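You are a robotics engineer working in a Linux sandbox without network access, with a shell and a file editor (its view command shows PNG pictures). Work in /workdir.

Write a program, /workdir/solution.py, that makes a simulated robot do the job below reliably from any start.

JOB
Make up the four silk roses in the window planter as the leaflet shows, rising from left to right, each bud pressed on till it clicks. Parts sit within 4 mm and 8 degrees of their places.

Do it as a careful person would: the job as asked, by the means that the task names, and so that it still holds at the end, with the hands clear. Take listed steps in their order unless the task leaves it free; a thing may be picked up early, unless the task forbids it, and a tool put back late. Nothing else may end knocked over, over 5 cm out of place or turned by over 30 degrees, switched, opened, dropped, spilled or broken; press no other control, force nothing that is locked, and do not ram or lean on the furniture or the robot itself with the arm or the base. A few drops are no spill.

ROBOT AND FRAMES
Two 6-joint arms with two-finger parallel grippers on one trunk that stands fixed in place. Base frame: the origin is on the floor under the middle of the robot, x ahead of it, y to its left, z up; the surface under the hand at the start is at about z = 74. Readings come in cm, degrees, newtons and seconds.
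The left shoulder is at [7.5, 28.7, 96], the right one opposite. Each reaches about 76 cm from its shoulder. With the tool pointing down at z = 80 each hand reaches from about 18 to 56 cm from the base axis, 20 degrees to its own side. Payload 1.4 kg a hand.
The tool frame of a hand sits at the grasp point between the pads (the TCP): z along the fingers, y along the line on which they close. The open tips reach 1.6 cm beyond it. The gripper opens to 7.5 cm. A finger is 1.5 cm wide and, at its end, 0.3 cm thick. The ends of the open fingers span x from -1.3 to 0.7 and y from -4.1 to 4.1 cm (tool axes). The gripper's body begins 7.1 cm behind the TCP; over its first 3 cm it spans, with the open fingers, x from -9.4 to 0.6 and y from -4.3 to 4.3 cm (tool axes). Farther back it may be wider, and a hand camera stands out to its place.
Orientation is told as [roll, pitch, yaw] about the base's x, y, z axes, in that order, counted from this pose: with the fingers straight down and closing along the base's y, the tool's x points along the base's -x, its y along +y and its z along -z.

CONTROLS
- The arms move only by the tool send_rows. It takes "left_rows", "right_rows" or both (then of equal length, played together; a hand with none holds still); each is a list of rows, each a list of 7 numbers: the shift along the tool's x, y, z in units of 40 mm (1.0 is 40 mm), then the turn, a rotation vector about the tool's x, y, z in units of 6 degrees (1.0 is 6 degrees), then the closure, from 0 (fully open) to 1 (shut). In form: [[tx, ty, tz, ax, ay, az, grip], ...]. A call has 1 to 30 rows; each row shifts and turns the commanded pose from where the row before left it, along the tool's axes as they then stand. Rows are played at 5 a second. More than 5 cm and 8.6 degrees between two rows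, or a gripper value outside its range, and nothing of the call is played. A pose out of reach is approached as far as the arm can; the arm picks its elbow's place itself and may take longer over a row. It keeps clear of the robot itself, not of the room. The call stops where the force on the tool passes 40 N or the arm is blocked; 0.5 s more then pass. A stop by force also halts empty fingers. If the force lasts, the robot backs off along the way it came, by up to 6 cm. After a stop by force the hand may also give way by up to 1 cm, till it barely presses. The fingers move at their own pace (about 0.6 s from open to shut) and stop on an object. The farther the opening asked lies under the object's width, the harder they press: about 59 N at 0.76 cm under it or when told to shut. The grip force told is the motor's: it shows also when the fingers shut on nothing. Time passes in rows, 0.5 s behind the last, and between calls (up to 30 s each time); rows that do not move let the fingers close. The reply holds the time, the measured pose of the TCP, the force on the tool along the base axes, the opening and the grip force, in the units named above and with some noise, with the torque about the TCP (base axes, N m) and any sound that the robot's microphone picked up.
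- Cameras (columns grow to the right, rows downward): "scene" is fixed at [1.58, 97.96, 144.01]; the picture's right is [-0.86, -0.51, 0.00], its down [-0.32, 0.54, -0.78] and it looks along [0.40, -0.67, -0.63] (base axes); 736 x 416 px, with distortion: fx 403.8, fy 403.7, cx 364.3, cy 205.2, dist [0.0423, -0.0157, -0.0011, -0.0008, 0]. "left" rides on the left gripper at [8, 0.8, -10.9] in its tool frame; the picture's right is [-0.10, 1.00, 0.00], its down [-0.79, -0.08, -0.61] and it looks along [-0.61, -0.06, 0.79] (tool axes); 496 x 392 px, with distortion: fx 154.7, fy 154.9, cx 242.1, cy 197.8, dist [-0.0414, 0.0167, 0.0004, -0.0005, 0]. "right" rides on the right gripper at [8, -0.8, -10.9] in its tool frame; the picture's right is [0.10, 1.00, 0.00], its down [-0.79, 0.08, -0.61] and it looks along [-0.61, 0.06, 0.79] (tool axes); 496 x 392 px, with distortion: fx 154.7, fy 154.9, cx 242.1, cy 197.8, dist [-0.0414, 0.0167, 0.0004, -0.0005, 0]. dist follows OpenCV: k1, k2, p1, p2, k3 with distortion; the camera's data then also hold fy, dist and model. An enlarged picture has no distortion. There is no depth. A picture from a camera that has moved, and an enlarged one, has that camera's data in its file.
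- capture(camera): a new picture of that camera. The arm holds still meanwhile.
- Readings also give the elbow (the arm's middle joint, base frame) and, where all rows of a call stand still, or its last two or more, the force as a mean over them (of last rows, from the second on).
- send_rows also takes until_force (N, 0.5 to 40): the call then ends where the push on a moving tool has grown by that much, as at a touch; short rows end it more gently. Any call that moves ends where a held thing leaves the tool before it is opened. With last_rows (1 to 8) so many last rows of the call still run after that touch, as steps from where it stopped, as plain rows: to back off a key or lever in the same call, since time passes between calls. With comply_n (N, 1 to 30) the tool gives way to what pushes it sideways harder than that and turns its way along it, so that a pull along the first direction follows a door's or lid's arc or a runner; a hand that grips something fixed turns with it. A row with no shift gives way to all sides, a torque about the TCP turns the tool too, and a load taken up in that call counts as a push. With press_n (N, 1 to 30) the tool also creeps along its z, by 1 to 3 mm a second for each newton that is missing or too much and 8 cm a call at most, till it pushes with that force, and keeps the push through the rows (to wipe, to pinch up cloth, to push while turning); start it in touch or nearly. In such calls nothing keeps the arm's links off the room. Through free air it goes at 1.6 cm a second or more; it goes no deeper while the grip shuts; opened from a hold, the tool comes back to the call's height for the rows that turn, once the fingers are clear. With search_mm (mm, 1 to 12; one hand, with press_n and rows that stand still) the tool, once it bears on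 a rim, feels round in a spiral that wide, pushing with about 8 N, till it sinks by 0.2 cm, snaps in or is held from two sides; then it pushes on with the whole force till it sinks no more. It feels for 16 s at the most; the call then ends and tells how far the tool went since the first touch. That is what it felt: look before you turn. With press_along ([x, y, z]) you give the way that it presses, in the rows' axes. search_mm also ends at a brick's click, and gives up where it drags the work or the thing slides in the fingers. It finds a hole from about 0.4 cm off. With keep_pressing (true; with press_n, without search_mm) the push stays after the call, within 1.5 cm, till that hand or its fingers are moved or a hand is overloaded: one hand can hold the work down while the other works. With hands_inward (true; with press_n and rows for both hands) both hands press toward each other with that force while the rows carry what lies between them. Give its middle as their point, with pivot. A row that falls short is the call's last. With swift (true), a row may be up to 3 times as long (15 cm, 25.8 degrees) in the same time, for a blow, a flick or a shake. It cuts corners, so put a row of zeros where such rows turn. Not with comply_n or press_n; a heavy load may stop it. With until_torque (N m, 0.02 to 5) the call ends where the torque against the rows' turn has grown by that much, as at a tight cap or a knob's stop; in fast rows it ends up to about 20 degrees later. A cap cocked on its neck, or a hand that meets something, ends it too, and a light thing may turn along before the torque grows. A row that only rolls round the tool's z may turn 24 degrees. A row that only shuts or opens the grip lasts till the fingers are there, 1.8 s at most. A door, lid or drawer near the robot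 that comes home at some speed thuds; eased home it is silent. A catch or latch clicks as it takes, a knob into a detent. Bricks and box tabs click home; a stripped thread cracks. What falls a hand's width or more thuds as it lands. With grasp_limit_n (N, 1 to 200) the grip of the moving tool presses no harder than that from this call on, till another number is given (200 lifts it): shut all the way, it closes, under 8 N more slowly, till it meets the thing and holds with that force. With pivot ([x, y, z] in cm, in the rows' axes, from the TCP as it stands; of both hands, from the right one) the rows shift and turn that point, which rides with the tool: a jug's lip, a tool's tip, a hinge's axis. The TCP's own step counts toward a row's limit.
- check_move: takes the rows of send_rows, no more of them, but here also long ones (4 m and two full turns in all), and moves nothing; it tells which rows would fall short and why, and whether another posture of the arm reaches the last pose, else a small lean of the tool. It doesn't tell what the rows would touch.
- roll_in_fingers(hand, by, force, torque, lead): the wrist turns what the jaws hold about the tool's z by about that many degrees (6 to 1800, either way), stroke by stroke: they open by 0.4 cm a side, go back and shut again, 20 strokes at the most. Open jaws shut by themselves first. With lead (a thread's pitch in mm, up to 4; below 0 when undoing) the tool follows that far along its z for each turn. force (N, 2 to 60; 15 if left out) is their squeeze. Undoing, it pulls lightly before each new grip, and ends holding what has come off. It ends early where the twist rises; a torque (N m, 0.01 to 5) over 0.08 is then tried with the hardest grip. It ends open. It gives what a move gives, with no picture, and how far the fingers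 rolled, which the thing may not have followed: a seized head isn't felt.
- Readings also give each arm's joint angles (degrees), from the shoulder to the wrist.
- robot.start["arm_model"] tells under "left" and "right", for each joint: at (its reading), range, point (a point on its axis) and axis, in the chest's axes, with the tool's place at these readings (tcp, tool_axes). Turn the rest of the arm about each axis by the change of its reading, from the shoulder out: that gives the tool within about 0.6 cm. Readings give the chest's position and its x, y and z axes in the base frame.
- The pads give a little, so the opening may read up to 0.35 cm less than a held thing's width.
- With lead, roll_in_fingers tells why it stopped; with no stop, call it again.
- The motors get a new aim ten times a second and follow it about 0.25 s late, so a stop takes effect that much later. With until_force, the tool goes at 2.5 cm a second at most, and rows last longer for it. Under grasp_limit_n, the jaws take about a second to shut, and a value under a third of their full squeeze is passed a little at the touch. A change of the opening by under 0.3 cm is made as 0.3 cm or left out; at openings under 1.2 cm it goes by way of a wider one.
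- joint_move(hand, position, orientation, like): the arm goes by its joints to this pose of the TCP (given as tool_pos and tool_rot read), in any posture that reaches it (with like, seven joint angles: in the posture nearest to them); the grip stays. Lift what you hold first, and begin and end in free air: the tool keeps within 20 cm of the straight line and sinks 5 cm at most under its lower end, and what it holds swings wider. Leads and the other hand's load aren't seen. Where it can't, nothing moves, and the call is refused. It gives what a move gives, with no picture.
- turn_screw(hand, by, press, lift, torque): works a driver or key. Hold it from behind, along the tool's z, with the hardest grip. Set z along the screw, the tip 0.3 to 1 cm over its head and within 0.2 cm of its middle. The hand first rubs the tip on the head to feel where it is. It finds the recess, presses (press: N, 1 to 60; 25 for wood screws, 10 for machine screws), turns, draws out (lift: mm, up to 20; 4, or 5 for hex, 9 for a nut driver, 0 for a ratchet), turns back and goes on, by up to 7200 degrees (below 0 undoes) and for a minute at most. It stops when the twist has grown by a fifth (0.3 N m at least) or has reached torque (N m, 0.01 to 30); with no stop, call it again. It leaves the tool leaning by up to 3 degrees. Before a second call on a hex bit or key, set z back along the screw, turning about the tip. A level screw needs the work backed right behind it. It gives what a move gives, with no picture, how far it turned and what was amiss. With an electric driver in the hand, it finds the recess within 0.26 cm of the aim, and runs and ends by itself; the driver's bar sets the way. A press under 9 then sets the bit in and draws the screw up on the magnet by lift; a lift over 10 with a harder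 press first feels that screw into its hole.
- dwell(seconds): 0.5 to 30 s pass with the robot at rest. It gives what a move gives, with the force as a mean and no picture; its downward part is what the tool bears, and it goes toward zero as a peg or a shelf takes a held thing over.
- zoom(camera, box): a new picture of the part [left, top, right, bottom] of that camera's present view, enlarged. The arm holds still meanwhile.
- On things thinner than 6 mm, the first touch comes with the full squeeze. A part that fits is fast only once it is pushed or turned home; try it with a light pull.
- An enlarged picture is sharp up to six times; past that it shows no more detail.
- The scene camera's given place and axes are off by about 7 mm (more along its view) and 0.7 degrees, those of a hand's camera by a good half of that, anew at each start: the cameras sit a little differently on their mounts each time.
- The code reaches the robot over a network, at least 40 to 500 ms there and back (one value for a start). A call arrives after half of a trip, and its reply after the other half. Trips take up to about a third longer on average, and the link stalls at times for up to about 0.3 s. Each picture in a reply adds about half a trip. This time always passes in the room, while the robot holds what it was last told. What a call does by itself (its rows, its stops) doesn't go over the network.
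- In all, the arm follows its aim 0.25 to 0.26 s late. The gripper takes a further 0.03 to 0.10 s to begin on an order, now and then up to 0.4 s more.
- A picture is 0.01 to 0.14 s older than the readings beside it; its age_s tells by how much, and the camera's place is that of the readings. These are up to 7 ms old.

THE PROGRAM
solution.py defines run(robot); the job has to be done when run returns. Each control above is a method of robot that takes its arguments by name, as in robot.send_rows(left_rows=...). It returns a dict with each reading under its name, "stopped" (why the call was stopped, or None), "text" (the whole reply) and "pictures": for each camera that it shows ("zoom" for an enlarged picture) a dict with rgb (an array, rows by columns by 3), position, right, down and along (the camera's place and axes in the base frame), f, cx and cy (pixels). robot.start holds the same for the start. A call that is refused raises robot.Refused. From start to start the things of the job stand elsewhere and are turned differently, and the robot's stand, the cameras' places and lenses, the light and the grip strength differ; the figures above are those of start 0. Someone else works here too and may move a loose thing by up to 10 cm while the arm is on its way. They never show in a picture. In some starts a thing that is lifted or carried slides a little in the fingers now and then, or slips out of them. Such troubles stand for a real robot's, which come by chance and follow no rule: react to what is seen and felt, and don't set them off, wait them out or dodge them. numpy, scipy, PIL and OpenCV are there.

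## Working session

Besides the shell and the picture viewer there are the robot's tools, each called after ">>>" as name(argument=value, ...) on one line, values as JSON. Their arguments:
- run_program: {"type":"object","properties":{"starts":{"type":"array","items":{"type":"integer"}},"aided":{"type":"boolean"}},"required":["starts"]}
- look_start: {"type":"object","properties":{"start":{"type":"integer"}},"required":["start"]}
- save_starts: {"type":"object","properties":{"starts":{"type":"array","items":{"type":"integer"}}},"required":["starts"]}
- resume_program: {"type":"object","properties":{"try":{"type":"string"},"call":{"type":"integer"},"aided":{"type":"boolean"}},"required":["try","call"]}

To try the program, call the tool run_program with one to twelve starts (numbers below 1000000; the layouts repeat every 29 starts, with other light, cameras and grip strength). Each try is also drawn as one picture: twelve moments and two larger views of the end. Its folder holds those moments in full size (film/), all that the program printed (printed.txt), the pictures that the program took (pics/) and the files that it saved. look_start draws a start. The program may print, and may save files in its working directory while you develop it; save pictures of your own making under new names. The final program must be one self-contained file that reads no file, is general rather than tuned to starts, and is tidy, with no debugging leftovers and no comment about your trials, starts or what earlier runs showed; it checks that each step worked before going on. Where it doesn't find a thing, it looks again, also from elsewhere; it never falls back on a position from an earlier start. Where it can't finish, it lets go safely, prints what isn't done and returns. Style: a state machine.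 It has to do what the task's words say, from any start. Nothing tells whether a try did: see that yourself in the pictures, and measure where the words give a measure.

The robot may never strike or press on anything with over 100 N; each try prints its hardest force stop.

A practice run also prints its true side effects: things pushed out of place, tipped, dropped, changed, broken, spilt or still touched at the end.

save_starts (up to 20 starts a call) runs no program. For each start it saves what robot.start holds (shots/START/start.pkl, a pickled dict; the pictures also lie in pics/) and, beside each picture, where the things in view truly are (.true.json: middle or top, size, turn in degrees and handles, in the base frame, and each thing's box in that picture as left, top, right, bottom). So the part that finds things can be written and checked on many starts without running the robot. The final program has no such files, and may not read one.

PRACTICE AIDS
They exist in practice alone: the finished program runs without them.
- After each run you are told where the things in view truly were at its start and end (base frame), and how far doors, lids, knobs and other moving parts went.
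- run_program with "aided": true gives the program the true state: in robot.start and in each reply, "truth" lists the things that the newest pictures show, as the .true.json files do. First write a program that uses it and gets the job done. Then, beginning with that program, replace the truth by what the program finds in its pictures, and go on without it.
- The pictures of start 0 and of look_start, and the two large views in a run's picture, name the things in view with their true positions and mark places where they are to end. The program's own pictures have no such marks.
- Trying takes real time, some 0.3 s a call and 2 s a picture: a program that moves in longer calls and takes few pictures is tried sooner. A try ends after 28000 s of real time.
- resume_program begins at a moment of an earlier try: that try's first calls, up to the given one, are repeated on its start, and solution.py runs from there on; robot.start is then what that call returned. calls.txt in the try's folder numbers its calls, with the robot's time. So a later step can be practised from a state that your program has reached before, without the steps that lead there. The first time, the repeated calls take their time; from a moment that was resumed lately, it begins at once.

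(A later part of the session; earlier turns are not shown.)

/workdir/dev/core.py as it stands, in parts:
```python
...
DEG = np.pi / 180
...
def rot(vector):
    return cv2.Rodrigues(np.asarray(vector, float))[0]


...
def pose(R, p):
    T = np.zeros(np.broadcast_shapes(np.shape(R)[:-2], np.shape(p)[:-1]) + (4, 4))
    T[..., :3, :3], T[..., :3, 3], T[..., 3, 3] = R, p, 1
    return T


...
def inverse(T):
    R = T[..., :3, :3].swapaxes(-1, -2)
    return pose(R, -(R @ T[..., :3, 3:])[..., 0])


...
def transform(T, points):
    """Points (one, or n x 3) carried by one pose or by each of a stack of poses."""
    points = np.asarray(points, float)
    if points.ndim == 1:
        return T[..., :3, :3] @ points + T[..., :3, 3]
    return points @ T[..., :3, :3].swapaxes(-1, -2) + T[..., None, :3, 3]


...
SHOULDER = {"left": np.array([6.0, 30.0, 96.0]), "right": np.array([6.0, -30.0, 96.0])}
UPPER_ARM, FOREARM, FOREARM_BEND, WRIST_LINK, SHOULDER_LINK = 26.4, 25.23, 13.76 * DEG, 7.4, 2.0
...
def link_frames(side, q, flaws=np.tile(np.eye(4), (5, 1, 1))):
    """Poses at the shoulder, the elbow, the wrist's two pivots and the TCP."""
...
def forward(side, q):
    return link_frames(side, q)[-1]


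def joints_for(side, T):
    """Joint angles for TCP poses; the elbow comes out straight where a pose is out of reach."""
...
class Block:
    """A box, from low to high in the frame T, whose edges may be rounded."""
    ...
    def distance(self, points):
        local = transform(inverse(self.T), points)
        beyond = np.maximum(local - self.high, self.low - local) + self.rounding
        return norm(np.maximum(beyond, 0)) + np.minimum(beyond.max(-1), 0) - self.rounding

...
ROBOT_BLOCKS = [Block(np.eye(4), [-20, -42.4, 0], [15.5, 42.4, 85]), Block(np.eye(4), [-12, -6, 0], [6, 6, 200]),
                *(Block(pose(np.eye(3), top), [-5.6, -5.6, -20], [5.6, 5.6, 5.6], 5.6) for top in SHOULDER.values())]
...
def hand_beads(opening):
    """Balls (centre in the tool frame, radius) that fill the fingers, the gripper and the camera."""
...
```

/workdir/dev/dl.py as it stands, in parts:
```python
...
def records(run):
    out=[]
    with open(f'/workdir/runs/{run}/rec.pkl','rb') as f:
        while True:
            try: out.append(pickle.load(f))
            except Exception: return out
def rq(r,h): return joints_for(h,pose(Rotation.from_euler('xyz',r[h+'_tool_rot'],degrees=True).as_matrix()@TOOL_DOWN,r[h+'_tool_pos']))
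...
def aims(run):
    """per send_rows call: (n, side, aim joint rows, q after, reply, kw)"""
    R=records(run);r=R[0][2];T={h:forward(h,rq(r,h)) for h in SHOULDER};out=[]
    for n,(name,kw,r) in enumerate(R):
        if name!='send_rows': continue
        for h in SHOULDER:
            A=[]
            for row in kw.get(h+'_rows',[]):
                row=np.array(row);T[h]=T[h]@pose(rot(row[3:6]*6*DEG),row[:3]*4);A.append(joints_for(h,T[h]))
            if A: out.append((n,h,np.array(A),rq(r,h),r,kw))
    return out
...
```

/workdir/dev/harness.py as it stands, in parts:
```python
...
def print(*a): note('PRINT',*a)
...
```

>>> run_program(starts=[2,3,8,11,17,22,23,24,25,26,27,28])

```text
start 2: the program ran to its end; ended at 1696 s after 779 calls; force stops 0; side effects: none; picture: runs/016_start2/film.png
truly, at the start (base frame, cm): window planter middle [38.8, 18.2, 76.5], turned -85.0 degrees; short rose stem middle [54.3, 50.0, 81.4], turned -119.0 degrees; leaf sprig middle [33.2, 58.7, 77.2], turned -79.0 degrees; rose calyx middle [20.1, 27.1, 74.8], turned 102.0 degrees; yellow petal ring middle [48.0, -12.8, 75.2], turned 85.0 degrees; middle rose stem middle [58.7, 57.8, 82.4], turned -119.0 degrees; leaf sprig middle [22.0, 49.6, 76.0], turned 97.0 degrees; rose calyx middle [51.7, 33.4, 74.8], turned 19.0 degrees; pink petal ring middle [37.4, -19.8, 75.2], turned -110.0 degrees; tall rose stem middle [52.1, 46.1, 83.4], turned -119.0 degrees; leaf sprig middle [37.4, 69.1, 76.0], turned -50.0 degrees; rose calyx middle [54.3, 7.0, 74.8], turned -33.0 degrees; red petal ring middle [55.8, -3.3, 75.2], turned -86.0 degrees; tallest rose stem middle [56.5, 53.9, 84.4], turned -119.0 degrees; leaf sprig middle [23.7, 46.8, 75.0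], turned 136.0 degrees; rose calyx middle [51.9, 18.1, 74.8], turned -2.0 degrees
truly, at the end (base frame, cm): window planter middle [38.9, 18.2, 76.5], turned -85.0 degrees; short rose stem middle [37.8, 30.2, 82.0], turned -159.0 degrees; leaf sprig middle [38.6, 22.2, 85.2], turned 145.0 degrees; rose calyx middle [39.9, 6.4, 92.0], turned 76.0 degrees; yellow petal ring middle [37.8, 30.1, 88.0], turned 177.0 degrees; middle rose stem middle [38.5, 22.2, 83.0], turned -84.0 degrees; leaf sprig middle [39.2, 14.2, 87.2], turned -35.0 degrees; rose calyx middle [38.7, 22.2, 88.0], turned 17.0 degrees; pink petal ring middle [38.6, 22.2, 90.0], turned -50.0 degrees; tall rose stem middle [39.2, 14.2, 84.0], turned 169.0 degrees; rose calyx middle [38.0, 30.3, 86.0], turned 63.0 degrees; red petal ring middle [39.2, 14.2, 92.0], turned -56.0 degrees; tallest rose stem middle [39.9, 6.3, 85.0], turned -179.0 degrees; leaf sprig middle [39.9, 6.2, 89.2], turned 145.0 degrees; rose calyx middle [39.4, 14.3, 90.0], turned 41.0 degrees; purple petal ring middle [39.9, 6.3, 94.0], turned 178.0 degrees

start 3: the program ran to its end; ended at 1278 s after 587 calls; force stops 0; side effects: none; picture: runs/016_start3/film.png
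truly, at the start (base frame, cm): window planter middle [41.9, 19.8, 76.5], turned -91.0 degrees; short rose stem middle [44.3, 48.6, 81.4], turned -79.0 degrees; leaf sprig middle [21.7, 62.4, 76.0], turned 111.0 degrees; rose calyx middle [18.4, -0.7, 74.8], turned 143.0 degrees; yellow petal ring middle [51.9, -1.6, 75.2], turned -78.0 degrees; middle rose stem middle [42.6, 57.5, 82.4], turned -79.0 degrees; leaf sprig middle [52.5, 28.8, 76.0], turned 89.0 degrees; rose calyx middle [20.5, 16.0, 74.8], turned -152.0 degrees; pink petal ring middle [54.9, -25.5, 75.2], turned -1.0 degrees; tall rose stem middle [45.2, 44.2, 83.4], turned -79.0 degrees; leaf sprig middle [43.0, 67.8, 76.0], turned 1.0 degrees; rose calyx middle [19.7, 6.8, 74.8], turned 111.0 degrees; red petal ring middle [22.0, -27.0, 75.2], turned -4.0 degrees; tallest rose stem middle [43.5, 53.1, 84.4], turned -79.0 degrees; leaf sprig middle [54.2, 48.1, 76.0], turned 160.0 degrees; rose calyx middle [32.4, 8.9, 74.8], turned -27.0 degrees
truly, at the end (base frame, cm): window planter middle [41.9, 19.8, 76.5], turned -91.0 degrees; short rose stem middle [42.1, 31.8, 82.0], turned -48.0 degrees; leaf sprig middle [41.6, 7.8, 89.2], turned -42.0 degrees; rose calyx middle [18.4, -0.7, 74.8], turned 143.0 degrees; yellow petal ring middle [51.9, -1.6, 75.2], turned -78.0 degrees; middle rose stem middle [41.9, 23.8, 83.0], turned -158.0 degrees; leaf sprig middle [41.8, 15.7, 87.2], turned 139.0 degrees; rose calyx middle [41.8, 16.0, 90.0], turned 99.0 degrees; pink petal ring middle [54.9, -25.5, 75.2], turned -1.0 degrees; tall rose stem middle [41.7, 15.8, 84.0], turned 176.0 degrees; leaf sprig middle [42.0, 23.7, 85.2], turned -41.0 degrees; rose calyx middle [41.4, 7.9, 92.0], turned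 155.0 degrees; red petal ring middle [22.0, -27.0, 75.2], turned -4.0 degrees; tallest rose stem middle [41.5, 7.8, 85.0], turned -144.0 degrees; leaf sprig middle [42.2, 31.8, 83.2], turned 139.0 degrees; rose calyx middle [42.3, 31.7, 86.0], turned -25.0 degrees

start 8: the program ran to its end; ended at 3104 s after 1684 calls; force stops 0; side effects: none; picture: runs/016_start8/film.png
truly, at the start (base frame, cm): window planter middle [41.0, 25.0, 76.5], turned -90.0 degrees; short rose stem middle [48.3, 53.6, 81.4], turned -98.0 degrees; leaf sprig middle [50.5, 71.5, 76.0], turned -13.0 degrees; rose calyx middle [23.1, 49.0, 74.8], turned -78.0 degrees; yellow petal ring middle [58.3, 3.2, 75.2], turned 52.0 degrees; middle rose stem middle [49.6, 62.5, 82.4], turned -98.0 degrees; leaf sprig middle [38.8, 60.2, 76.0], turned -5.0 degrees; rose calyx middle [20.9, 37.9, 76.0], turned -73.0 degrees; pink petal ring middle [43.1, 0.9, 75.2], turned -110.0 degrees; tall rose stem middle [47.7, 49.1, 83.4], turned -98.0 degrees; leaf sprig middle [33.6, 39.3, 76.0], turned -2.0 degrees; rose calyx middle [33.7, 16.9, 74.8], turned 82.0 degrees; red petal ring middle [32.1, -26.9, 75.2], turned -132.0 degrees; tallest rose stem middle [49.0, 58.0, 84.4], turned -98.0 degrees; leaf sprig middle [56.4, 52.1, 76.0], turned 9.0 degrees; rose calyx middle [49.9, 28.3, 74.8], turned -135.0 degrees
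truly, at the end (base frame, cm): window planter middle [41.0, 25.0, 76.5], turned -90.0 degrees; short rose stem middle [41.0, 37.0, 82.0], turned -43.0 degrees; leaf sprig middle [41.0, 21.0, 87.2], turned -41.0 degrees; rose calyx middle [40.9, 21.1, 90.0], turned 131.0 degrees; yellow petal ring middle [58.3, 3.2, 75.2], turned 52.0 degrees; middle rose stem middle [41.0, 29.0, 83.0], turned -66.0 degrees; leaf sprig middle [41.0, 37.0, 83.2], turned -65.0 degrees; rose calyx middle [41.1, 36.9, 86.0], turned -35.0 degrees; pink petal ring middle [43.1, 0.9, 75.2], turned -110.0 degrees; tall rose stem middle [41.0, 21.0, 84.0], turned -177.0 degrees; leaf sprig middle [41.0, 12.9, 89.2], turned -41.0 degrees; rose calyx middle [41.0, 29.2, 88.0], turned 84.0 degrees; red petal ring middle [32.1, -26.9, 75.2], turned -132.0 degrees; tallest rose stem middle [41.0, 13.0, 85.0], turned -140.0 degrees; leaf sprig middle [41.0, 29.0, 85.2], turned -40.0 degrees; rose calyx middle [43.0, 32.1, 79.6], turned -21.0 degrees

start 11: the program ran to its end; ended at 1596 s after 809 calls; force stops 0; side effects: none; picture: runs/016_start11/film.png
truly, at the start (base frame, cm): window planter middle [39.4, 7.6, 76.5], turned 87.0 degrees; short rose stem middle [45.2, 37.2, 81.4], turned -92.0 degrees; leaf sprig middle [55.1, 35.7, 76.0], turned 124.0 degrees; rose calyx middle [30.4, 16.2, 74.8], turned -99.0 degrees; yellow petal ring middle [54.3, -13.5, 75.2], turned -164.0 degrees; middle rose stem middle [45.4, 46.2, 82.4], turned -92.0 degrees; leaf sprig middle [26.8, 25.6, 76.0], turned -92.0 degrees; rose calyx middle [55.1, 21.4, 74.8], turned -1.0 degrees; pink petal ring middle [38.3, -37.7, 75.2], turned 155.0 degrees; tall rose stem middle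 [45.0, 32.7, 83.4], turned -92.0 degrees; leaf sprig middle [40.4, 44.0, 75.2], turned 23.0 degrees; rose calyx middle [21.6, 2.4, 74.8], turned -6.0 degrees; red petal ring middle [38.7, -19.7, 75.2], turned 31.0 degrees; tallest rose stem middle [45.3, 41.7, 84.4], turned -92.0 degrees; leaf sprig middle [48.0, 56.3, 76.0], turned 174.0 degrees; rose calyx middle [54.4, 11.2, 74.8], turned 85.0 degrees
truly, at the end (base frame, cm): window planter middle [39.5, 7.5, 76.5], turned 87.0 degrees; short rose stem middle [40.1, 19.5, 82.0], turned -150.0 degrees; leaf sprig middle [40.1, 19.5, 83.2], turned 135.0 degrees; rose calyx middle [38.6, -4.6, 92.0], turned -135.0 degrees; yellow petal ring middle [40.1, 19.6, 88.0], turned -121.0 degrees; middle rose stem middle [39.6, 11.5, 83.0], turned -150.0 degrees; leaf sprig middle [39.2, 3.6, 87.2], turned -43.0 degrees; pink petal ring middle [39.7, 11.6, 90.0], turned -88.0 degrees; tall rose stem middle [39.2, 3.5, 84.0], turned -124.0 degrees; leaf sprig middle [38.7, -4.4, 89.2], turned -43.0 degrees; rose calyx middle [39.2, 3.4, 90.0], turned -98.0 degrees; red petal ring middle [39.2, 3.6, 92.0], turned 116.0 degrees; tallest rose stem middle [38.7, -4.4, 85.0], turned -147.0 degrees; leaf sprig middle [39.7, 11.5, 85.2], turned 136.0 degrees; rose calyx middle [39.6, 11.7, 88.0], turned 103.0 degrees; purple petal ring middle [38.8, -4.4, 94.0], turned 177.0 degrees

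start 17: the program ran to its end; ended at 2166 s after 1030 calls; force stops 0; side effects: none; picture: runs/016_start17/film.png
truly, at the start (base frame, cm): window planter middle [38.9, 22.3, 76.5], turned -92.0 degrees; short rose stem middle [50.4, 44.6, 81.4], turned -83.0 degrees; leaf sprig middle [34.9, 67.2, 76.0], turned -172.0 degrees; rose calyx middle [22.2, 30.1, 74.8], turned -1.0 degrees; yellow petal ring middle [27.3, -30.2, 75.2], turned 85.0 degrees; middle rose stem middle [49.3, 53.5, 82.4], turned -83.0 degrees; leaf sprig middle [23.2, 62.8, 76.0], turned -74.0 degrees; rose calyx middle [22.3, 36.6, 74.8], turned -168.0 degrees; pink petal ring middle [44.8, -1.1, 75.2], turned -42.0 degrees; tall rose stem middle [50.9, 40.1, 83.4], turned -83.0 degrees; leaf sprig middle [40.1, 57.9, 76.0], turned -178.0 degrees; rose calyx middle [51.2, 10.4, 74.8], turned -100.0 degrees; red petal ring middle [57.9, -27.8, 75.2], turned -30.0 degrees; tallest rose stem middle [49.8, 49.0, 84.4], turned -83.0 degrees; leaf sprig middle [22.0, 43.1, 76.0], turned -82.0 degrees; rose calyx middle [50.3, 21.2, 74.8], turned -116.0 degrees
truly, at the end (base frame, cm): window planter middle [38.9, 22.3, 76.5], turned -92.0 degrees; short rose stem middle [39.4, 34.3, 82.0], turned -152.0 degrees; leaf sprig middle [39.0, 26.2, 85.2], turned 138.0 degrees; rose calyx middle [38.6, 10.3, 92.0], turned 21.0 degrees; yellow petal ring middle [39.4, 34.2, 88.0], turned -121.0 degrees; middle rose stem middle [39.0, 26.3, 83.0], turned -63.0 degrees; leaf sprig middle [38.8, 18.3, 87.2], turned 137.0 degrees; rose calyx middle [38.9, 18.3, 90.0], turned 34.0 degrees; pink petal ring middle [39.0, 26.3, 90.0], turned 11.0 degrees; tall rose stem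 middle [38.8, 18.3, 84.0], turned -79.0 degrees; leaf sprig middle [39.4, 34.2, 83.2], turned 137.0 degrees; rose calyx middle [39.5, 34.1, 86.0], turned -63.0 degrees; red petal ring middle [38.8, 18.3, 92.0], turned 12.0 degrees; tallest rose stem middle [38.5, 10.3, 85.0], turned -151.0 degrees; leaf sprig middle [38.5, 10.3, 89.2], turned 137.0 degrees; rose calyx middle [39.1, 26.1, 88.0], turned -75.0 degrees

start 22: the program ran to its end; ended at 3535 s after 1222 calls; force stops 0; side effects: none; picture: runs/016_start22/film.png
truly, at the start (base frame, cm): window planter middle [50.3, 13.9, 76.5], turned -88.0 degrees; short rose stem middle [53.7, 40.4, 81.4], turned -118.0 degrees; leaf sprig middle [38.6, 61.9, 76.0], turned -57.0 degrees; rose calyx middle [59.1, 3.1, 74.8], turned 126.0 degrees; yellow petal ring middle [65.8, -21.6, 75.2], turned 157.0 degrees; middle rose stem middle [57.9, 48.3, 82.4], turned -118.0 degrees; leaf sprig middle [31.0, 48.7, 76.0], turned 147.0 degrees; rose calyx middle [31.6, 20.3, 76.0], turned 126.0 degrees; pink petal ring middle [55.4, -25.5, 75.2], turned -64.0 degrees; tall rose stem middle [51.6, 36.4, 83.4], turned -118.0 degrees; leaf sprig middle [49.9, 63.3, 76.0], turned 2.0 degrees; rose calyx middle [58.1, 21.2, 74.8], turned -177.0 degrees; red petal ring middle [53.7, -13.8, 75.2], turned -179.0 degrees; tallest rose stem middle [55.8, 44.3, 84.4], turned -118.0 degrees; leaf sprig middle [31.5, 36.0, 76.0], turned 91.0 degrees; rose calyx middle [58.8, 14.3, 74.8], turned 0.0 degrees
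truly, at the end (base frame, cm): window planter middle [50.3, 13.9, 76.5], turned -88.0 degrees; short rose stem middle [50.0, 25.9, 82.0], turned -110.0 degrees; leaf sprig middle [50.0, 25.9, 83.2], turned -39.0 degrees; rose calyx middle [59.1, 3.1, 74.8], turned 126.0 degrees; yellow petal ring middle [65.8, -21.6, 75.2], turned 157.0 degrees; middle rose stem middle [50.2, 17.9, 83.0], turned -122.0 degrees; leaf sprig middle [50.5, 9.9, 87.2], turned 141.0 degrees; rose calyx middle [28.5, 18.3, 74.8], turned -176.0 degrees; pink petal ring middle [55.4, -25.5, 75.2], turned -64.0 degrees; tall rose stem middle [50.4, 9.9, 84.0], turned -161.0 degrees; leaf sprig middle [50.2, 17.9, 85.2], turned -39.0 degrees; rose calyx middle [49.9, 25.8, 86.0], turned -166.0 degrees; red petal ring middle [53.7, -13.8, 75.2], turned -179.0 degrees; tallest rose stem middle [50.6, 1.9, 85.0], turned -161.0 degrees; leaf sprig middle [50.7, 1.9, 89.2], turned -38.0 degrees; rose calyx middle [50.3, 18.0, 88.0], turned 61.0 degrees

start 23: the program ran to its end; ended at 1953 s after 876 calls; force stops 0; side effects: none; picture: runs/016_start23/film.png
truly, at the start (base frame, cm): window planter middle [47.6, 21.1, 76.5], turned -87.0 degrees; short rose stem middle [48.4, 48.7, 81.4], turned -84.0 degrees; leaf sprig middle [33.8, 71.2, 76.0], turned -121.0 degrees; rose calyx middle [57.7, 48.5, 74.8], turned -117.0 degrees; yellow petal ring middle [50.3, -1.8, 75.2], turned -56.0 degrees; middle rose stem middle [47.5, 57.6, 82.4], turned -84.0 degrees; leaf sprig middle [26.9, 49.7, 76.0], turned -115.0 degrees; rose calyx middle [35.1, 38.0, 74.8], turned -110.0 degrees; pink petal ring middle [52.3, -10.5, 75.2], turned 0.0 degrees; tall rose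 stem middle [48.9, 44.2, 83.4], turned -84.0 degrees; leaf sprig middle [29.0, 65.4, 76.0], turned 94.0 degrees; rose calyx middle [56.3, 7.4, 74.8], turned -1.0 degrees; red petal ring middle [46.2, -23.4, 75.2], turned -126.0 degrees; tallest rose stem middle [47.9, 53.1, 84.4], turned -84.0 degrees; leaf sprig middle [50.2, 70.4, 76.0], turned -74.0 degrees; rose calyx middle [57.5, 29.9, 74.8], turned -141.0 degrees
truly, at the end (base frame, cm): window planter middle [47.6, 21.1, 76.5], turned -87.0 degrees; short rose stem middle [46.9, 33.0, 82.0], turned -74.0 degrees; leaf sprig middle [47.0, 33.1, 83.2], turned 142.0 degrees; rose calyx middle [46.8, 33.0, 86.0], turned -165.0 degrees; yellow petal ring middle [47.0, 33.1, 88.0], turned -47.0 degrees; middle rose stem middle [47.4, 25.1, 83.0], turned -123.0 degrees; leaf sprig middle [47.9, 17.0, 87.2], turned 142.0 degrees; rose calyx middle [47.8, 17.0, 90.0], turned -153.0 degrees; pink petal ring middle [47.5, 25.1, 90.0], turned 38.0 degrees; tall rose stem middle [47.9, 17.1, 84.0], turned -110.0 degrees; leaf sprig middle [47.5, 25.1, 85.2], turned -38.0 degrees; rose calyx middle [48.3, 9.3, 92.0], turned 64.0 degrees; red petal ring middle [47.9, 17.1, 92.0], turned -139.0 degrees; tallest rose stem middle [48.3, 9.1, 85.0], turned -136.0 degrees; leaf sprig middle [48.3, 9.1, 89.2], turned 143.0 degrees; rose calyx middle [47.4, 24.9, 88.0], turned -106.0 degrees

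start 24: the program ran to its end; ended at 1466 s after 739 calls; force stops 0; side effects: none; picture: runs/016_start24/film.png
truly, at the start (base frame, cm): window planter middle [52.1, 24.6, 76.5], turned -94.0 degrees; short rose stem middle [60.5, 54.9, 81.4], turned -58.0 degrees; leaf sprig middle [41.2, 70.9, 75.0], turned 126.0 degrees; rose calyx middle [32.7, 20.2, 74.8], turned -152.0 degrees; yellow petal ring middle [67.9, -0.9, 75.2], turned -80.0 degrees; middle rose stem middle [55.8, 62.6, 82.4], turned -58.0 degrees; leaf sprig middle [62.0, 41.9, 76.0], turned -10.0 degrees; rose calyx middle [32.9, 60.5, 74.8], turned -49.0 degrees; pink petal ring middle [30.3, -0.8, 75.2], turned 161.0 degrees; tall rose stem middle [62.9, 51.1, 83.4], turned -58.0 degrees; leaf sprig middle [40.7, 50.4, 77.2], turned -5.0 degrees; rose calyx middle [41.7, 20.1, 74.8], turned 128.0 degrees; red petal ring middle [47.6, 1.9, 75.2], turned 0.0 degrees; tallest rose stem middle [58.2, 58.7, 84.4], turned -58.0 degrees; leaf sprig middle [30.5, 42.3, 76.0], turned 13.0 degrees; rose calyx middle [56.9, 3.6, 74.8], turned 41.0 degrees
truly, at the end (base frame, cm): window planter middle [52.1, 24.6, 76.5], turned -94.0 degrees; short rose stem middle [53.1, 36.5, 82.0], turned -56.0 degrees; leaf sprig middle [51.2, 12.7, 89.2], turned 135.0 degrees; rose calyx middle [51.8, 20.4, 90.0], turned -124.0 degrees; yellow petal ring middle [53.1, 36.5, 88.0], turned -23.0 degrees; middle rose stem middle [52.4, 28.6, 83.0], turned -69.0 degrees; leaf sprig middle [51.9, 20.6, 87.2], turned -45.0 degrees; rose calyx middle [51.0, 12.6, 92.0], turned -171.0 degrees; pink petal ring middle [52.5, 28.6, 90.0], turned -81.0 degrees; tall rose stem middle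 [51.8, 20.6, 84.0], turned -65.0 degrees; leaf sprig middle [53.1, 36.5, 83.2], turned -43.0 degrees; rose calyx middle [53.0, 36.6, 86.0], turned 152.0 degrees; red petal ring middle [51.9, 20.6, 92.0], turned 24.0 degrees; tallest rose stem middle [51.2, 12.7, 85.0], turned -107.0 degrees; leaf sprig middle [52.5, 28.6, 85.2], turned -44.0 degrees; rose calyx middle [52.6, 28.7, 88.0], turned 46.0 degrees

start 25: the program ran to its end; ended at 1963 s after 844 calls; force stops 0; side effects: none; picture: runs/016_start25/film.png
truly, at the start (base frame, cm): window planter middle [52.5, 21.9, 76.5], turned -73.0 degrees; short rose stem middle [52.5, 50.0, 81.4], turned -82.0 degrees; leaf sprig middle [35.7, 55.8, 77.2], turned 151.0 degrees; rose calyx middle [36.9, 12.8, 74.8], turned -178.0 degrees; yellow petal ring middle [46.0, -17.9, 75.2], turned -102.0 degrees; middle rose stem middle [51.3, 58.9, 82.4], turned -82.0 degrees; leaf sprig middle [24.1, 38.2, 76.0], turned 29.0 degrees; rose calyx middle [37.1, 36.8, 74.8], turned 5.0 degrees; pink petal ring middle [48.2, -8.2, 75.2], turned -31.0 degrees; tall rose stem middle [53.1, 45.5, 83.4], turned -82.0 degrees; leaf sprig middle [44.4, 64.3, 76.0], turned -4.0 degrees; rose calyx middle [27.2, 48.1, 74.8], turned -64.0 degrees; red petal ring middle [48.7, 0.9, 75.2], turned 2.0 degrees; tallest rose stem middle [51.9, 54.5, 84.4], turned -82.0 degrees; leaf sprig middle [61.3, 54.3, 76.0], turned -13.0 degrees; rose calyx middle [37.3, 20.9, 74.8], turned 109.0 degrees
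truly, at the end (base frame, cm): window planter middle [52.5, 21.9, 76.5], turned -73.0 degrees; short rose stem middle [49.0, 33.3, 82.0], turned -84.0 degrees; leaf sprig middle [51.3, 25.7, 85.2], turned 156.0 degrees; rose calyx middle [48.9, 33.3, 86.0], turned 174.0 degrees; yellow petal ring middle [49.0, 33.3, 88.0], turned -79.0 degrees; middle rose stem middle [51.3, 25.7, 83.0], turned -110.0 degrees; leaf sprig middle [56.0, 10.3, 89.2], turned -20.0 degrees; rose calyx middle [53.9, 18.0, 90.0], turned -6.0 degrees; pink petal ring middle [51.4, 25.7, 90.0], turned -2.0 degrees; tall rose stem middle [53.7, 18.0, 84.0], turned -109.0 degrees; leaf sprig middle [49.0, 33.3, 83.2], turned -24.0 degrees; rose calyx middle [55.9, 10.4, 92.0], turned 161.0 degrees; red petal ring middle [53.7, 18.0, 92.0], turned 31.0 degrees; tallest rose stem middle [56.1, 10.4, 85.0], turned -134.0 degrees; leaf sprig middle [53.7, 18.0, 87.2], turned -22.0 degrees; rose calyx middle [51.5, 25.8, 88.0], turned 58.0 degrees

start 26: the program ran to its end; ended at 2103 s after 929 calls; force stops 0; side effects: none; picture: runs/016_start26/film.png
truly, at the start (base frame, cm): window planter middle [42.7, 19.3, 76.5], turned -90.0 degrees; short rose stem middle [45.8, 48.5, 81.4], turned -91.0 degrees; leaf sprig middle [21.1, 52.7, 76.0], turned 38.0 degrees; rose calyx middle [52.3, 40.0, 74.8], turned 79.0 degrees; yellow petal ring middle [46.7, -4.5, 75.2], turned 96.0 degrees; middle rose stem middle [46.0, 57.5, 82.4], turned -91.0 degrees; leaf sprig middle [45.3, 65.3, 76.0], turned 101.0 degrees; rose calyx middle [53.9, 4.7, 74.8], turned -47.0 degrees; pink petal ring middle [38.2, -22.3, 75.2], turned -121.0 degrees; tall rose stem middle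 [45.7, 44.0, 83.4], turned -91.0 degrees; leaf sprig middle [39.7, 50.0, 76.0], turned -1.0 degrees; rose calyx middle [41.6, -11.0, 74.8], turned -7.0 degrees; red petal ring middle [50.3, -25.3, 75.2], turned 174.0 degrees; tallest rose stem middle [45.9, 53.0, 84.4], turned -91.0 degrees; leaf sprig middle [54.8, 58.3, 76.0], turned -140.0 degrees; rose calyx middle [33.3, 28.0, 74.8], turned 170.0 degrees
truly, at the end (base frame, cm): window planter middle [42.7, 19.3, 76.5], turned -90.0 degrees; short rose stem middle [42.7, 31.3, 82.0], turned -144.0 degrees; leaf sprig middle [42.8, 7.3, 89.2], turned -41.0 degrees; rose calyx middle [42.8, 31.4, 86.0], turned 50.0 degrees; yellow petal ring middle [42.7, 31.3, 88.0], turned 94.0 degrees; middle rose stem middle [42.7, 23.3, 83.0], turned -74.0 degrees; leaf sprig middle [42.8, 15.3, 87.2], turned -40.0 degrees; rose calyx middle [42.9, 23.3, 88.0], turned 24.0 degrees; pink petal ring middle [42.7, 23.2, 90.0], turned -111.0 degrees; tall rose stem middle [42.7, 15.3, 84.0], turned -86.0 degrees; leaf sprig middle [42.7, 31.3, 83.2], turned -40.0 degrees; rose calyx middle [43.0, 7.3, 92.0], turned 13.0 degrees; red petal ring middle [42.8, 15.3, 92.0], turned -177.0 degrees; tallest rose stem middle [42.8, 7.3, 85.0], turned -162.0 degrees; leaf sprig middle [42.7, 23.3, 85.2], turned 140.0 degrees; rose calyx middle [42.7, 15.2, 90.0], turned -132.0 degrees

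start 27: the program ran to its end; ended at 855 s after 361 calls; force stops 0; side effects: posy sprig2 is still touched; picture: runs/016_start27/film.png
truly, at the start (base frame, cm): window planter middle [46.8, 20.7, 76.5], turned -92.0 degrees; short rose stem middle [54.6, 46.8, 81.4], turned -89.0 degrees; leaf sprig middle [34.1, 42.7, 76.0], turned 111.0 degrees; rose calyx middle [33.1, 52.4, 74.8], turned 21.0 degrees; yellow petal ring middle [68.6, -16.3, 75.2], turned 164.0 degrees; middle rose stem middle [54.5, 55.8, 82.4], turned -89.0 degrees; leaf sprig middle [64.6, 59.6, 76.0], turned 22.0 degrees; rose calyx middle [31.1, -2.6, 74.8], turned 109.0 degrees; pink petal ring middle [48.9, -3.6, 75.2], turned -165.0 degrees; tall rose stem middle [54.6, 42.3, 83.4], turned -89.0 degrees; leaf sprig middle [48.0, 58.7, 75.3], turned 74.0 degrees; rose calyx middle [30.0, 17.9, 74.8], turned -85.0 degrees; red petal ring middle [42.5, -32.7, 75.2], turned -79.0 degrees; tallest rose stem middle [54.6, 51.3, 84.4], turned -89.0 degrees; leaf sprig middle [43.6, 67.8, 76.0], turned -102.0 degrees; rose calyx middle [36.7, 26.2, 76.0], turned 59.0 degrees
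truly, at the end (base frame, cm): window planter middle [46.8, 20.7, 76.5], turned -92.0 degrees; short rose stem middle [47.1, 32.7, 82.0], turned -73.0 degrees; leaf sprig middle [46.9, 24.7, 85.2], turned 138.0 degrees; rose calyx middle [33.1, 52.4, 74.8], turned 21.0 degrees; yellow petal ring middle [68.6, -16.3, 75.2], turned 164.0 degrees; middle rose stem middle [46.9, 24.7, 83.0], turned -106.0 degrees; leaf sprig middle [46.7, 16.7, 87.2], turned -42.0 degrees; rose calyx middle [31.1, -2.6, 74.8], turned 109.0 degrees; pink petal ring middle [48.9, -3.6, 75.2], turned -165.0 degrees; tall rose stem middle [46.7, 16.7, 84.0], turned -124.0 degrees; leaf sprig middle [47.9, 58.3, 83.2], turned 64.0 degrees; rose calyx middle [30.0, 17.9, 74.8], turned -85.0 degrees; red petal ring middle [42.5, -32.7, 75.2], turned -79.0 degrees; tallest rose stem middle [46.5, 8.7, 85.0], turned -143.0 degrees; leaf sprig middle [47.1, 32.7, 83.2], turned 138.0 degrees; rose calyx middle [36.7, 26.2, 76.0], turned 59.0 degrees

start 28: the program ran to its end; ended at 1362 s after 571 calls; force stops 0; side effects: none; picture: runs/016_start28/film.png
truly, at the start (base frame, cm): window planter middle [41.4, 28.9, 76.5], turned -90.0 degrees; short rose stem middle [44.6, 58.7, 81.4], turned -86.0 degrees; leaf sprig middle [34.3, 49.0, 77.2], turned 70.0 degrees; rose calyx middle [51.1, 47.1, 74.8], turned -70.0 degrees; yellow petal ring middle [44.3, 4.9, 75.2], turned 87.0 degrees; middle rose stem middle [44.0, 67.7, 82.4], turned -86.0 degrees; leaf sprig middle [30.0, 78.4, 76.0], turned -41.0 degrees; rose calyx middle [32.5, 28.3, 74.8], turned -29.0 degrees; pink petal ring middle [30.7, -19.8, 75.2], turned 144.0 degrees; tall rose stem middle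 [45.0, 54.2, 83.4], turned -86.0 degrees; leaf sprig middle [24.6, 59.7, 76.0], turned 128.0 degrees; rose calyx middle [20.9, 23.7, 74.8], turned 35.0 degrees; red petal ring middle [51.3, 13.9, 75.2], turned -149.0 degrees; tallest rose stem middle [44.3, 63.2, 84.4], turned -86.0 degrees; leaf sprig middle [50.5, 34.1, 76.0], turned 177.0 degrees; rose calyx middle [18.4, 12.8, 74.8], turned -177.0 degrees
truly, at the end (base frame, cm): window planter middle [41.4, 28.9, 76.5], turned -90.0 degrees; short rose stem middle [41.5, 40.9, 82.0], turned -54.0 degrees; leaf sprig middle [41.3, 16.9, 89.2], turned -41.0 degrees; rose calyx middle [41.7, 40.9, 86.0], turned 12.0 degrees; yellow petal ring middle [44.3, 4.9, 75.2], turned 87.0 degrees; leaf sprig middle [41.4, 32.9, 85.2], turned -39.0 degrees; rose calyx middle [41.4, 32.7, 88.0], turned -96.0 degrees; pink petal ring middle [30.7, -19.8, 75.2], turned 144.0 degrees; tall rose stem middle [41.3, 24.9, 84.0], turned -153.0 degrees; leaf sprig middle [41.4, 24.9, 87.2], turned 140.0 degrees; rose calyx middle [41.4, 25.1, 90.0], turned 72.0 degrees; red petal ring middle [51.3, 13.9, 75.2], turned -149.0 degrees; tallest rose stem middle [41.3, 16.9, 85.0], turned -141.0 degrees; leaf sprig middle [41.5, 40.9, 83.2], turned 139.0 degrees; rose calyx middle [18.4, 12.8, 74.8], turned -177.0 degrees; purple petal ring middle [56.7, -6.2, 75.2], turned -128.0 degrees
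```

```bash
cd /workdir; for s in 2 11 17 23 24 25 26 3 27 28; do echo "--- $s"; grep -E "PRINT|STOP|CRASH|END|SOUND" runs/016_start$s/log.txt | grep -v "SOUND.*click" | cut -c1-130 | uniq -c | sed 's/^ *//; s/PRINT //'; done; for s in 8 22; do echo "--- $s"; grep -E "PRINT|STOP|CRASH|END|SOUND" runs/016_start$s/log.txt | cut -c1-110| sed 's/[0-9.]* cm/N cm/' | sort | uniq -c; done
```

```text
--- 2
2 check: the leaf sprig doesn't show on its seat
1 aim: the calyx doesn't show in the hand
1 STOP time: 987.9
1 pick: the right arm was stopped: out of reach
1 pick: the fingers have missed the calyx
1 STOP time: 1069.3
1 pick: the left arm was stopped: out of reach
4 SOUND heard: snap
1 All four roses are made up.
1 END done 20 t 1695.70 cpu 124.18
--- 11
1 pick: the hand doesn't get down to the calyx
1 SOUND heard: snap
1 thread: the pink bud is caught 1.1 cm above its seat
1 SOUND heard: snap
1 thread: the red bud is caught 1.2 cm above its seat
1 SOUND heard: snap
1 thread: the violet bud is caught 1.2 cm above its seat
1 SOUND heard: snap
1 All four roses are made up.
1 END done 20 t 1596.30 cpu 118.86
--- 17
2 pick: the fingers have missed the calyx
1 choose: no hand can take the calyx
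1 pick: the fingers have missed the calyx
1 pick: the hand doesn't get down to the calyx
2 SOUND heard: snap
1 STOP time: 1786.7
1 pick: the left arm was stopped: out of reach
1 STOP time: 1804.2
1 pick: the left arm was stopped: out of reach
2 pick: the red bud is no longer where it was
1 SOUND heard: snap
1 STOP time: 2053.2
1 pick: the left arm was stopped: out of reach
1 STOP time: 2069.4
1 pick: the left arm was stopped: out of reach
1 STOP time: 2086.2
1 pick: the left arm was stopped: out of reach
1 SOUND heard: snap
1 All four roses are made up.
1 END done 20 t 2166.40 cpu 174.63
--- 23
10 choose: no hand can take the calyx
1 check: the calyx doesn't show on its seat
4 SOUND heard: snap
1 All four roses are made up.
1 END done 20 t 1952.90 cpu 263.32
--- 24
1 check: the short stem doesn't show on its seat
2 check: the leaf sprig doesn't show on its seat
3 SOUND heard: snap
1 thread: the violet bud is caught 1.0 cm above its seat
1 SOUND heard: snap
1 All four roses are made up.
1 END done 20 t 1465.60 cpu 92.80
--- 25
1 thread: the tall stem is caught 0.8 cm above its seat
1 thread: the tall stem is caught 3.0 cm above its seat
4 choose: no hand can take the yellow bud
4 SOUND heard: snap
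1 All four roses are made up.
1 END done 20 t 1963.00 cpu 166.50
--- 26
2 aim: the place for the leaf sprig doesn't show
1 STOP time: 1316.0
1 pick: the left arm was stopped: out of reach
1 STOP time: 1334.3
1 pick: the left arm was stopped: out of reach
1 STOP time: 1355.3
1 pick: the left arm was stopped: out of reach
1 pick: the yellow bud is no longer where it was
1 STOP time: 1420.4
1 pick: the left arm was stopped: out of reach
1 STOP time: 1441.3
1 pick: the left arm was stopped: out of reach
1 pick: the pink bud is no longer where it was
1 STOP time: 1499.8
1 pick: the left arm was stopped: out of reach
1 pick: the red bud is no longer where it was
3 SOUND heard: snap
1 pick: the pink bud is no longer where it was
1 STOP time: 1967.3
1 pick: the right arm was stopped: out of reach
1 SOUND heard: snap
1 All four roses are made up.
1 END done 20 t 2103.00 cpu 168.67
--- 3
1 aim: the place for the leaf sprig doesn't show
1 STOP time: 742.7
1 pick: the left arm was stopped: out of reach
1 STOP time: 757.6
1 pick: the left arm was stopped: out of reach
3 pick: the calyx is no longer where it was
1 STOP time: 1097.4
1 pick: the left arm was stopped: out of reach
1 STOP time: 1103.7
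1 pick: the left arm was stopped: out of reach
1 STOP time: 1120.6
1 pick: the right arm was stopped: out of reach
1 STOP time: 1128.2
1 pick: the right arm was stopped: out of reach
1 pick: the calyx is no longer where it was
1 STOP time: 1215.4
1 pick: the left arm was stopped: out of reach
1 STOP time: 1222.4
1 pick: the left arm was stopped: out of reach
1 STOP time: 1238.7
1 pick: the right arm was stopped: out of reach
1 STOP time: 1253.9
1 pick: the left arm was stopped: out of reach
1 pick: the calyx is no longer where it was
1 Not fitted: calyx, yellow petal ring, pink petal ring, red petal ring, violet petal ring, yellow bud, pink bud, red bud, vio
1 END done 11 t 1277.50 cpu 177.82
--- 27
1 pick: the leaf sprig doesn't show in the hand
18 carry: there is no place for the leaf sprig
1 Not fitted: leaf sprig, calyx, calyx, calyx, calyx, yellow petal ring, pink petal ring, red petal ring, violet petal ring, y
1 END done 7 t 854.80 cpu 356.27
--- 28
1 aim: the place for the calyx doesn't show
1 pick: the calyx is no longer where it was
1 STOP time: 1004.1
1 pick: the left arm was stopped: out of reach
1 pick: the calyx is no longer where it was
1 STOP time: 1061.3
1 pick: the right arm was stopped: out of reach
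1 STOP time: 1068.8
1 pick: the right arm was stopped: out of reach
1 STOP time: 1088.4
1 pick: the left arm was stopped: out of reach
2 pick: the calyx is no longer where it was
1 STOP time: 1211.6
1 pick: the right arm was stopped: out of reach
1 STOP time: 1233.5
1 pick: the left arm was stopped: out of reach
1 STOP time: 1242.2
1 pick: the left arm was stopped: out of reach
1 STOP time: 1260.6
1 pick: the right arm was stopped: out of reach
1 pick: the calyx is no longer where it was
1 STOP time: 1353.9
1 pick: the left arm was stopped: out of reach
1 Not fitted: calyx, yellow petal ring, pink petal ring, red petal ring, violet petal ring, yellow bud, pink bud, red bud, vio
1 END done 11 t 1362.10 cpu 145.86
--- 8
      1 END done 11 t 3103.50 cpu 260.96
      1 PRINT Not fitted: calyx, yellow petal ring, pink petal ring, red petal ring, violet petal ring, yellow bud, pi
      1 PRINT carry: the left arm was stopped: stopped in row 8 (left hand): the held thing left the tool; the command
      3 PRINT check: the calyx doesn't show on its seat
     10 PRINT choose: no calyx is to be seen
      3 PRINT pick: the calyx is no longer where it was
      2 PRINT pick: the left arm was stopped: out of reach
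      1 SOUND heard: thud
      1 STOP time: 1415.7
      1 STOP time: 1572.4
      1 STOP time: 675.4
--- 22
      1 END done 10 t 3535.10 cpu 1369.51
      1 PRINT Not fitted: calyx, calyx, yellow petal ring, pink petal ring, red petal ring, violet petal ring, yellow 
     36 PRINT choose: no hand can take the calyx
      1 PRINT pick: the fingers have missed the calyx
```

```bash
cd /workdir/dev && cat > t_oor.py <<'EOF'
from dl import *
import re
first=True
for run in sys.argv[1:]:
    R=records(run);r=R[0][2];T={h:forward(h,rq(r,h)) for h in SHOULDER}
    for n,(name,kw,r) in enumerate(R):
        if name!='send_rows': continue
        for h in SHOULDER:
            A=[]
            for row in kw.get(h+'_rows',[]):
                row=np.array(row);T[h]=T[h]@pose(rot(row[3:6]*6*DEG),row[:3]*4);A.append(joints_for(h,T[h]))
            if A and (r['stopped'] or 'out of reach' in r['text']):
                A=np.array(A);line=[l for l in r['text'].split('\n') if 'out of reach' in l or 'stopped' in l][0]
                if first: print(line);first=False
                sh,*_,hand=link_frames(h,A);b=hand_beads(0)[44:];up=Block(np.eye(4), [-4.7, -4.7, 0], [4.7, 4.7, UPPER_ARM], 4.7)
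                d=np.array([k.distance(transform(hand,b[:,:3])) for k in ROBOT_BLOCKS]+[up.distance(transform(inverse(sh)@hand,b[:,:3]))])-b[:,3]-1
                k,i,j=np.unravel_index(d.argmin(),d.shape)
                print(run[9:],n,h[0],len(A),re.sub('out of reach|the|hand|; .*','',line)[:70],'| blk',k,'row',i,'bead',j+44,'gap %.1f'%d.min(),'cam',transform(hand[i],b[-1,:3]).round(1),'q',(A[i]/DEG).round(),'got',((rq(r,h)-A[-1])/DEG).round())
                T[h]=forward(h,rq(r,h))
EOF
python t_oor.py 016_start{2,3,8,17,26,28} | cut -c1-330
```

```text
right hand out of reach, approached as far as the arm can: row 6 (row 6: the arm would meet the robot's body; short by 0.3 cm and 0.0 degrees)
2 448 r 8 right  , approached as far as  arm can: row 6 (row 6:  arm would meet  | blk 0 row 7 bead 46 gap 1.5 cam [30.7 14.6 77.5] q [ 66.  70.  52.  36. -43. -56.] got [ 0. -1. -2.  2.  0. -0.]
2 481 l 18 left  , approached as far as  arm can: row 18 (row 18:  arm would meet | blk 2 row 17 bead 60 gap 1.2 cam [15.4 32.5 95.7] q [-19.   4. 143.  44.  -4.  23.] got [ 1.  0. -0. -1.  0.  1.]
3 368 l 16 left  , approached as far as  arm can: row 4 (row 4:  arm would meet   | blk 0 row 3 bead 47 gap 2.8 cam [31.5 15.2 81.7] q [-41.  23. 129.  42.  45. 111.] got [-0. -1.  0. -1. -0. -2.]
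3 377 l 17 left  , approached as far as  arm can: row 2 (row 2:  arm would meet   | blk 0 row 4 bead 50 gap 1.8 cam [27.3 29.9 81.7] q [-15.   9. 149.  34.  45. 108.] got [ 0. -4. -1.  7. -1.  0.]
3 515 l 14 left  , approached as far as  arm can: row 14 (row 14:  arm would meet | blk 1 row 13 bead 60 gap 1.1 cam [10.  -1.1 94.8] q [-61.  31. 106.  45.   9. -56.] got [ 2. -1. -1.  1.  0.  2.]
3 519 l 6 left  , approached as far as  arm can: row 5 (row 5:  arm would meet   | blk 1 row 0 bead 60 gap 2.9 cam [11.8 -1.1 97.3] q [-58.  29. 103.  47.  12. -55.] got [-0. -6.  1. -0.  0. -0.]
3 524 r 22 right  , approached as far as  arm can: row 22 (row 22:  arm would mee | blk 0 row 21 bead 50 gap 4.9 cam [17.3 -0.5 97.2] q [ 46.  34. 109.  50. -28.  63.] got [-0. -4.  0.  0.  0.  0.]
3 528 r 11 right  , approached as far as  arm can: row 11 (row 11:  arm would mee | blk 1 row 8 bead 60 gap 3.6 cam [12.5 -3.3 99.3] q [ 57.  24. 103.  53.  -9.  40.] got [-0. -1. -0.  0. -0.  0.]
3 561 l 27 left  , approached as far as  arm can: row 25 (row 25:  arm would meet | blk 0 row 26 bead 52 gap 2.4 cam [14.9 -2.6 97. ] q [-51.  27. 119.  35.  28. -83.] got [  1. -11.  -0.   0.  -0.   0.]
3 565 l 10 left  , approached as far as  arm can: row 8 (row 8:  arm would meet   | blk 1 row 9 bead 60 gap 1.6 cam [10.5 -2.3 95.2] q [-59.  28. 110.  42.  10. -67.] got [ 4. -8. -2.  6.  8. -6.]
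3 570 r 22 right  , approached as far as  arm can: row 22 (row 22:  arm would mee | blk 0 row 21 bead 50 gap 5.1 cam [17.4 -0.7 97.3] q [ 46.  35. 108.  52. -27.  61.] got [-0. -2.  0.  0.  0. -0.]
3 575 l 27 left  , approached as far as  arm can: row 24 (row 24:  arm would meet | blk 0 row 26 bead 52 gap 3.0 cam [14.9 -2.  96.6] q [-51.  33. 110.  44.  27. -70.] got [ 0. -7. -6. 13. -1.  1.]
8 341 l 20 stopped in row 8 (left ):  held thing left  tool | blk 4 row 4 bead 60 gap 14.9 cam [ 30.6  28.3 100.1] q [  8.   3. 112.  38. -15. -29.] got [ 0.  1.  0.  0. -0. -0.]
8 712 l 23 left  , approached as far as  arm can: row 23 (row 23:  arm would meet | blk 0 row 22 bead 52 gap 2.9 cam [18.4 36.5 96.8] q [ 45.  22. 127.  54.   8. -16.] got [-2. -1. -2. -0. -1. -1.]
8 796 l 18 left  , approached as far as  arm can: row 18 (row 18:  arm would meet | blk 4 row 17 bead 60 gap 2.1 cam [16.8 36.9 96.8] q [ 29.  22. 127.  55.  -2.   2.] got [ 0. -1.  0.  0.  1. -0.]
17 829 l 10 left  , approached as far as  arm can: row 8 (row 8:  arm would meet   | blk 0 row 9 bead 47 gap 1.5 cam [28.1 10.9 82. ] q [-53.  22. 131.   9.  39.  64.] got [-0. -0. -2.  1. -1. -1.]
17 841 l 8 left  , approached as far as  arm can: row 6 (row 6:  arm would meet   | blk 0 row 7 bead 44 gap 1.5 cam [33.4  3.3 84. ] q [-57.  33. 111.  39.  31. 101.] got [ 0. -2. -1.  3.  0.  0.]
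17 964 l 9 left  , approached as far as  arm can: row 8 (row 8:  arm would meet   | blk 0 row 8 bead 44 gap 2.4 cam [31.8  7.5 81.7] q [-52.  29. 119.  25.  41.  85.] got [-0. -1. -0.  1. -0. -0.]
17 976 l 10 left  , approached as far as  arm can: row 3 (row 3:  arm would meet   | blk 0 row 9 bead 50 gap 0.9 cam [25.7 10.6 84.1] q [-59.  23. 128.   9.  25.  48.] got [ 0. -5. -3.  8.  0.  0.]
17 988 l 8 left  , approached as far as  arm can: row 4 (row 4:  arm would meet   | blk 0 row 7 bead 50 gap 0.9 cam [15.   4.8 90. ] q [-63.  38. 101.  39.   4. -14.] got [-0. -3. -1.  4.  0.  0.]
26 587 l 9 left  , approached as far as  arm can: row 6 (row 6:  arm would meet   | blk 0 row 8 bead 47 gap 1.6 cam [29.2  6.  83.1] q [-58.  28. 120.  15.  34.  65.] got [ 0. -1. -2.  2. -1. -0.]
26 599 l 8 left  , approached as far as  arm can: row 5 (row 5:  arm would meet   | blk 0 row 7 bead 44 gap 1.2 cam [33.5 -1.6 85.2] q [-62.  38. 100.  46.  26. 101.] got [ 0. -2. -1.  3. -0.  0.]
26 611 l 10 left  , approached as far as  arm can: row 5 (row 5:  arm would meet   | blk 0 row 9 bead 50 gap 0.9 cam [25.8  7.9 82.9] q [-60.  25. 128.   0.  27.  45.] got [ 0. -4. -2.  5.  0.  0.]
26 641 l 7 left  , approached as far as  arm can: row 7 (row 7:  arm would meet   | blk 0 row 6 bead 50 gap 5.9 cam [31.6 -8.5 88.9] q [-66.  45.  75.  48.  35.  76.] got [ 0. -1.  1. -0.  0. -0.]
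26 652 l 8 left  , approached as far as  arm can: row 7 (row 7:  arm would meet   | blk 0 row 7 bead 44 gap 1.7 cam [ 34.  -14.1  82.6] q [-66.  64.  54.  69.  35. 106.] got [-0. -1. -0.  1. -0. -0.]
26 678 l 12 left  , approached as far as  arm can: row 11 (row 11:  arm would meet | blk 0 row 11 bead 50 gap 5.4 cam [29.3 -5.8 88.9] q [-66.  39.  86.  34.  32.  59.] got [ 0. -2. -0.  0.  0.  0.]
26 868 r 24 right  , approached as far as  arm can: row 24 (row 24:  arm would mee | blk 0 row 23 bead 52 gap 4.5 cam [ 19.4 -22.8  96.4] q [ 48.  13. 128.  48.   1. -23.] got [ 0. -1. -1.  1. -0.  0.]
28 444 l 20 left  , approached as far as  arm can: row 20 (row 20:  arm would meet | blk 0 row 19 bead 52 gap 3.6 cam [13.4  9.8 95.3] q [-35.   9. 137.  42.   7. -64.] got [ 0. -2.  1. -3. -0. -0.]
28 465 r 9 right  , approached as far as  arm can: row 9 (row 9:  arm would meet  | blk 0 row 8 bead 49 gap 5.1 cam [32.5  9.2 84.2] q [  62.   53.   68.   70.  -47. -106.] got [-1. -1.  0.  0.  0.  1.]
28 469 r 9 right  , approached as far as  arm can: row 9 (row 9:  arm would meet  | blk 0 row 8 bead 52 gap 4.9 cam [32.   5.8 84.1] q [ 61.  45.  82.  52. -48. -90.] got [ 0. -3.  0. -1. -0. -0.]
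28 475 l 24 left  , approached as far as  arm can: row 23 (row 23:  arm would meet | blk 0 row 23 bead 52 gap 3.3 cam [17.6 11.5 96.4] q [-23.  17. 138.  40.  24. -63.] got [-0. -3. -2.  2. -3.  5.]
28 517 r 9 right  , approached as far as  arm can: row 9 (row 9:  arm would meet  | blk 0 row 8 bead 49 gap 5.1 cam [32.6  9.4 84.2] q [  62.   54.   67.   71.  -47. -107.] got [-1. -0.  0.  0.  1.  0.]
28 525 l 21 left  , approached as far as  arm can: row 21 (row 21:  arm would meet | blk 0 row 20 bead 50 gap 3.0 cam [11.9 17.  94.2] q [-49.  11. 132.  40.  -2. -19.] got [ 1. -1. -0.  0.  1.  0.]
28 529 l 16 left  , approached as far as  arm can: row 16 (row 16:  arm would meet | blk 0 row 15 bead 52 gap 3.0 cam [16.   9.9 95.8] q [-28.  10. 140.  38.  16. -70.] got [-0. -1. -1.  1. -1.  2.]
28 535 r 6 right  , approached as far as  arm can: row 6 (row 6:  arm would meet  | blk 0 row 5 bead 52 gap 5.0 cam [32.1  6.4 84.3] q [ 61.  46.  81.  53. -48. -92.] got [-1. -1.  0. -0.  0.  1.]
28 566 l 20 left  , approached as far as  arm can: row 20 (row 20:  arm would meet | blk 0 row 19 bead 52 gap 3.5 cam [13.5  9.7 94.9] q [-35.   9. 137.  40.   7. -64.] got [-0. -2.  0.  0.  0. -0.]
```

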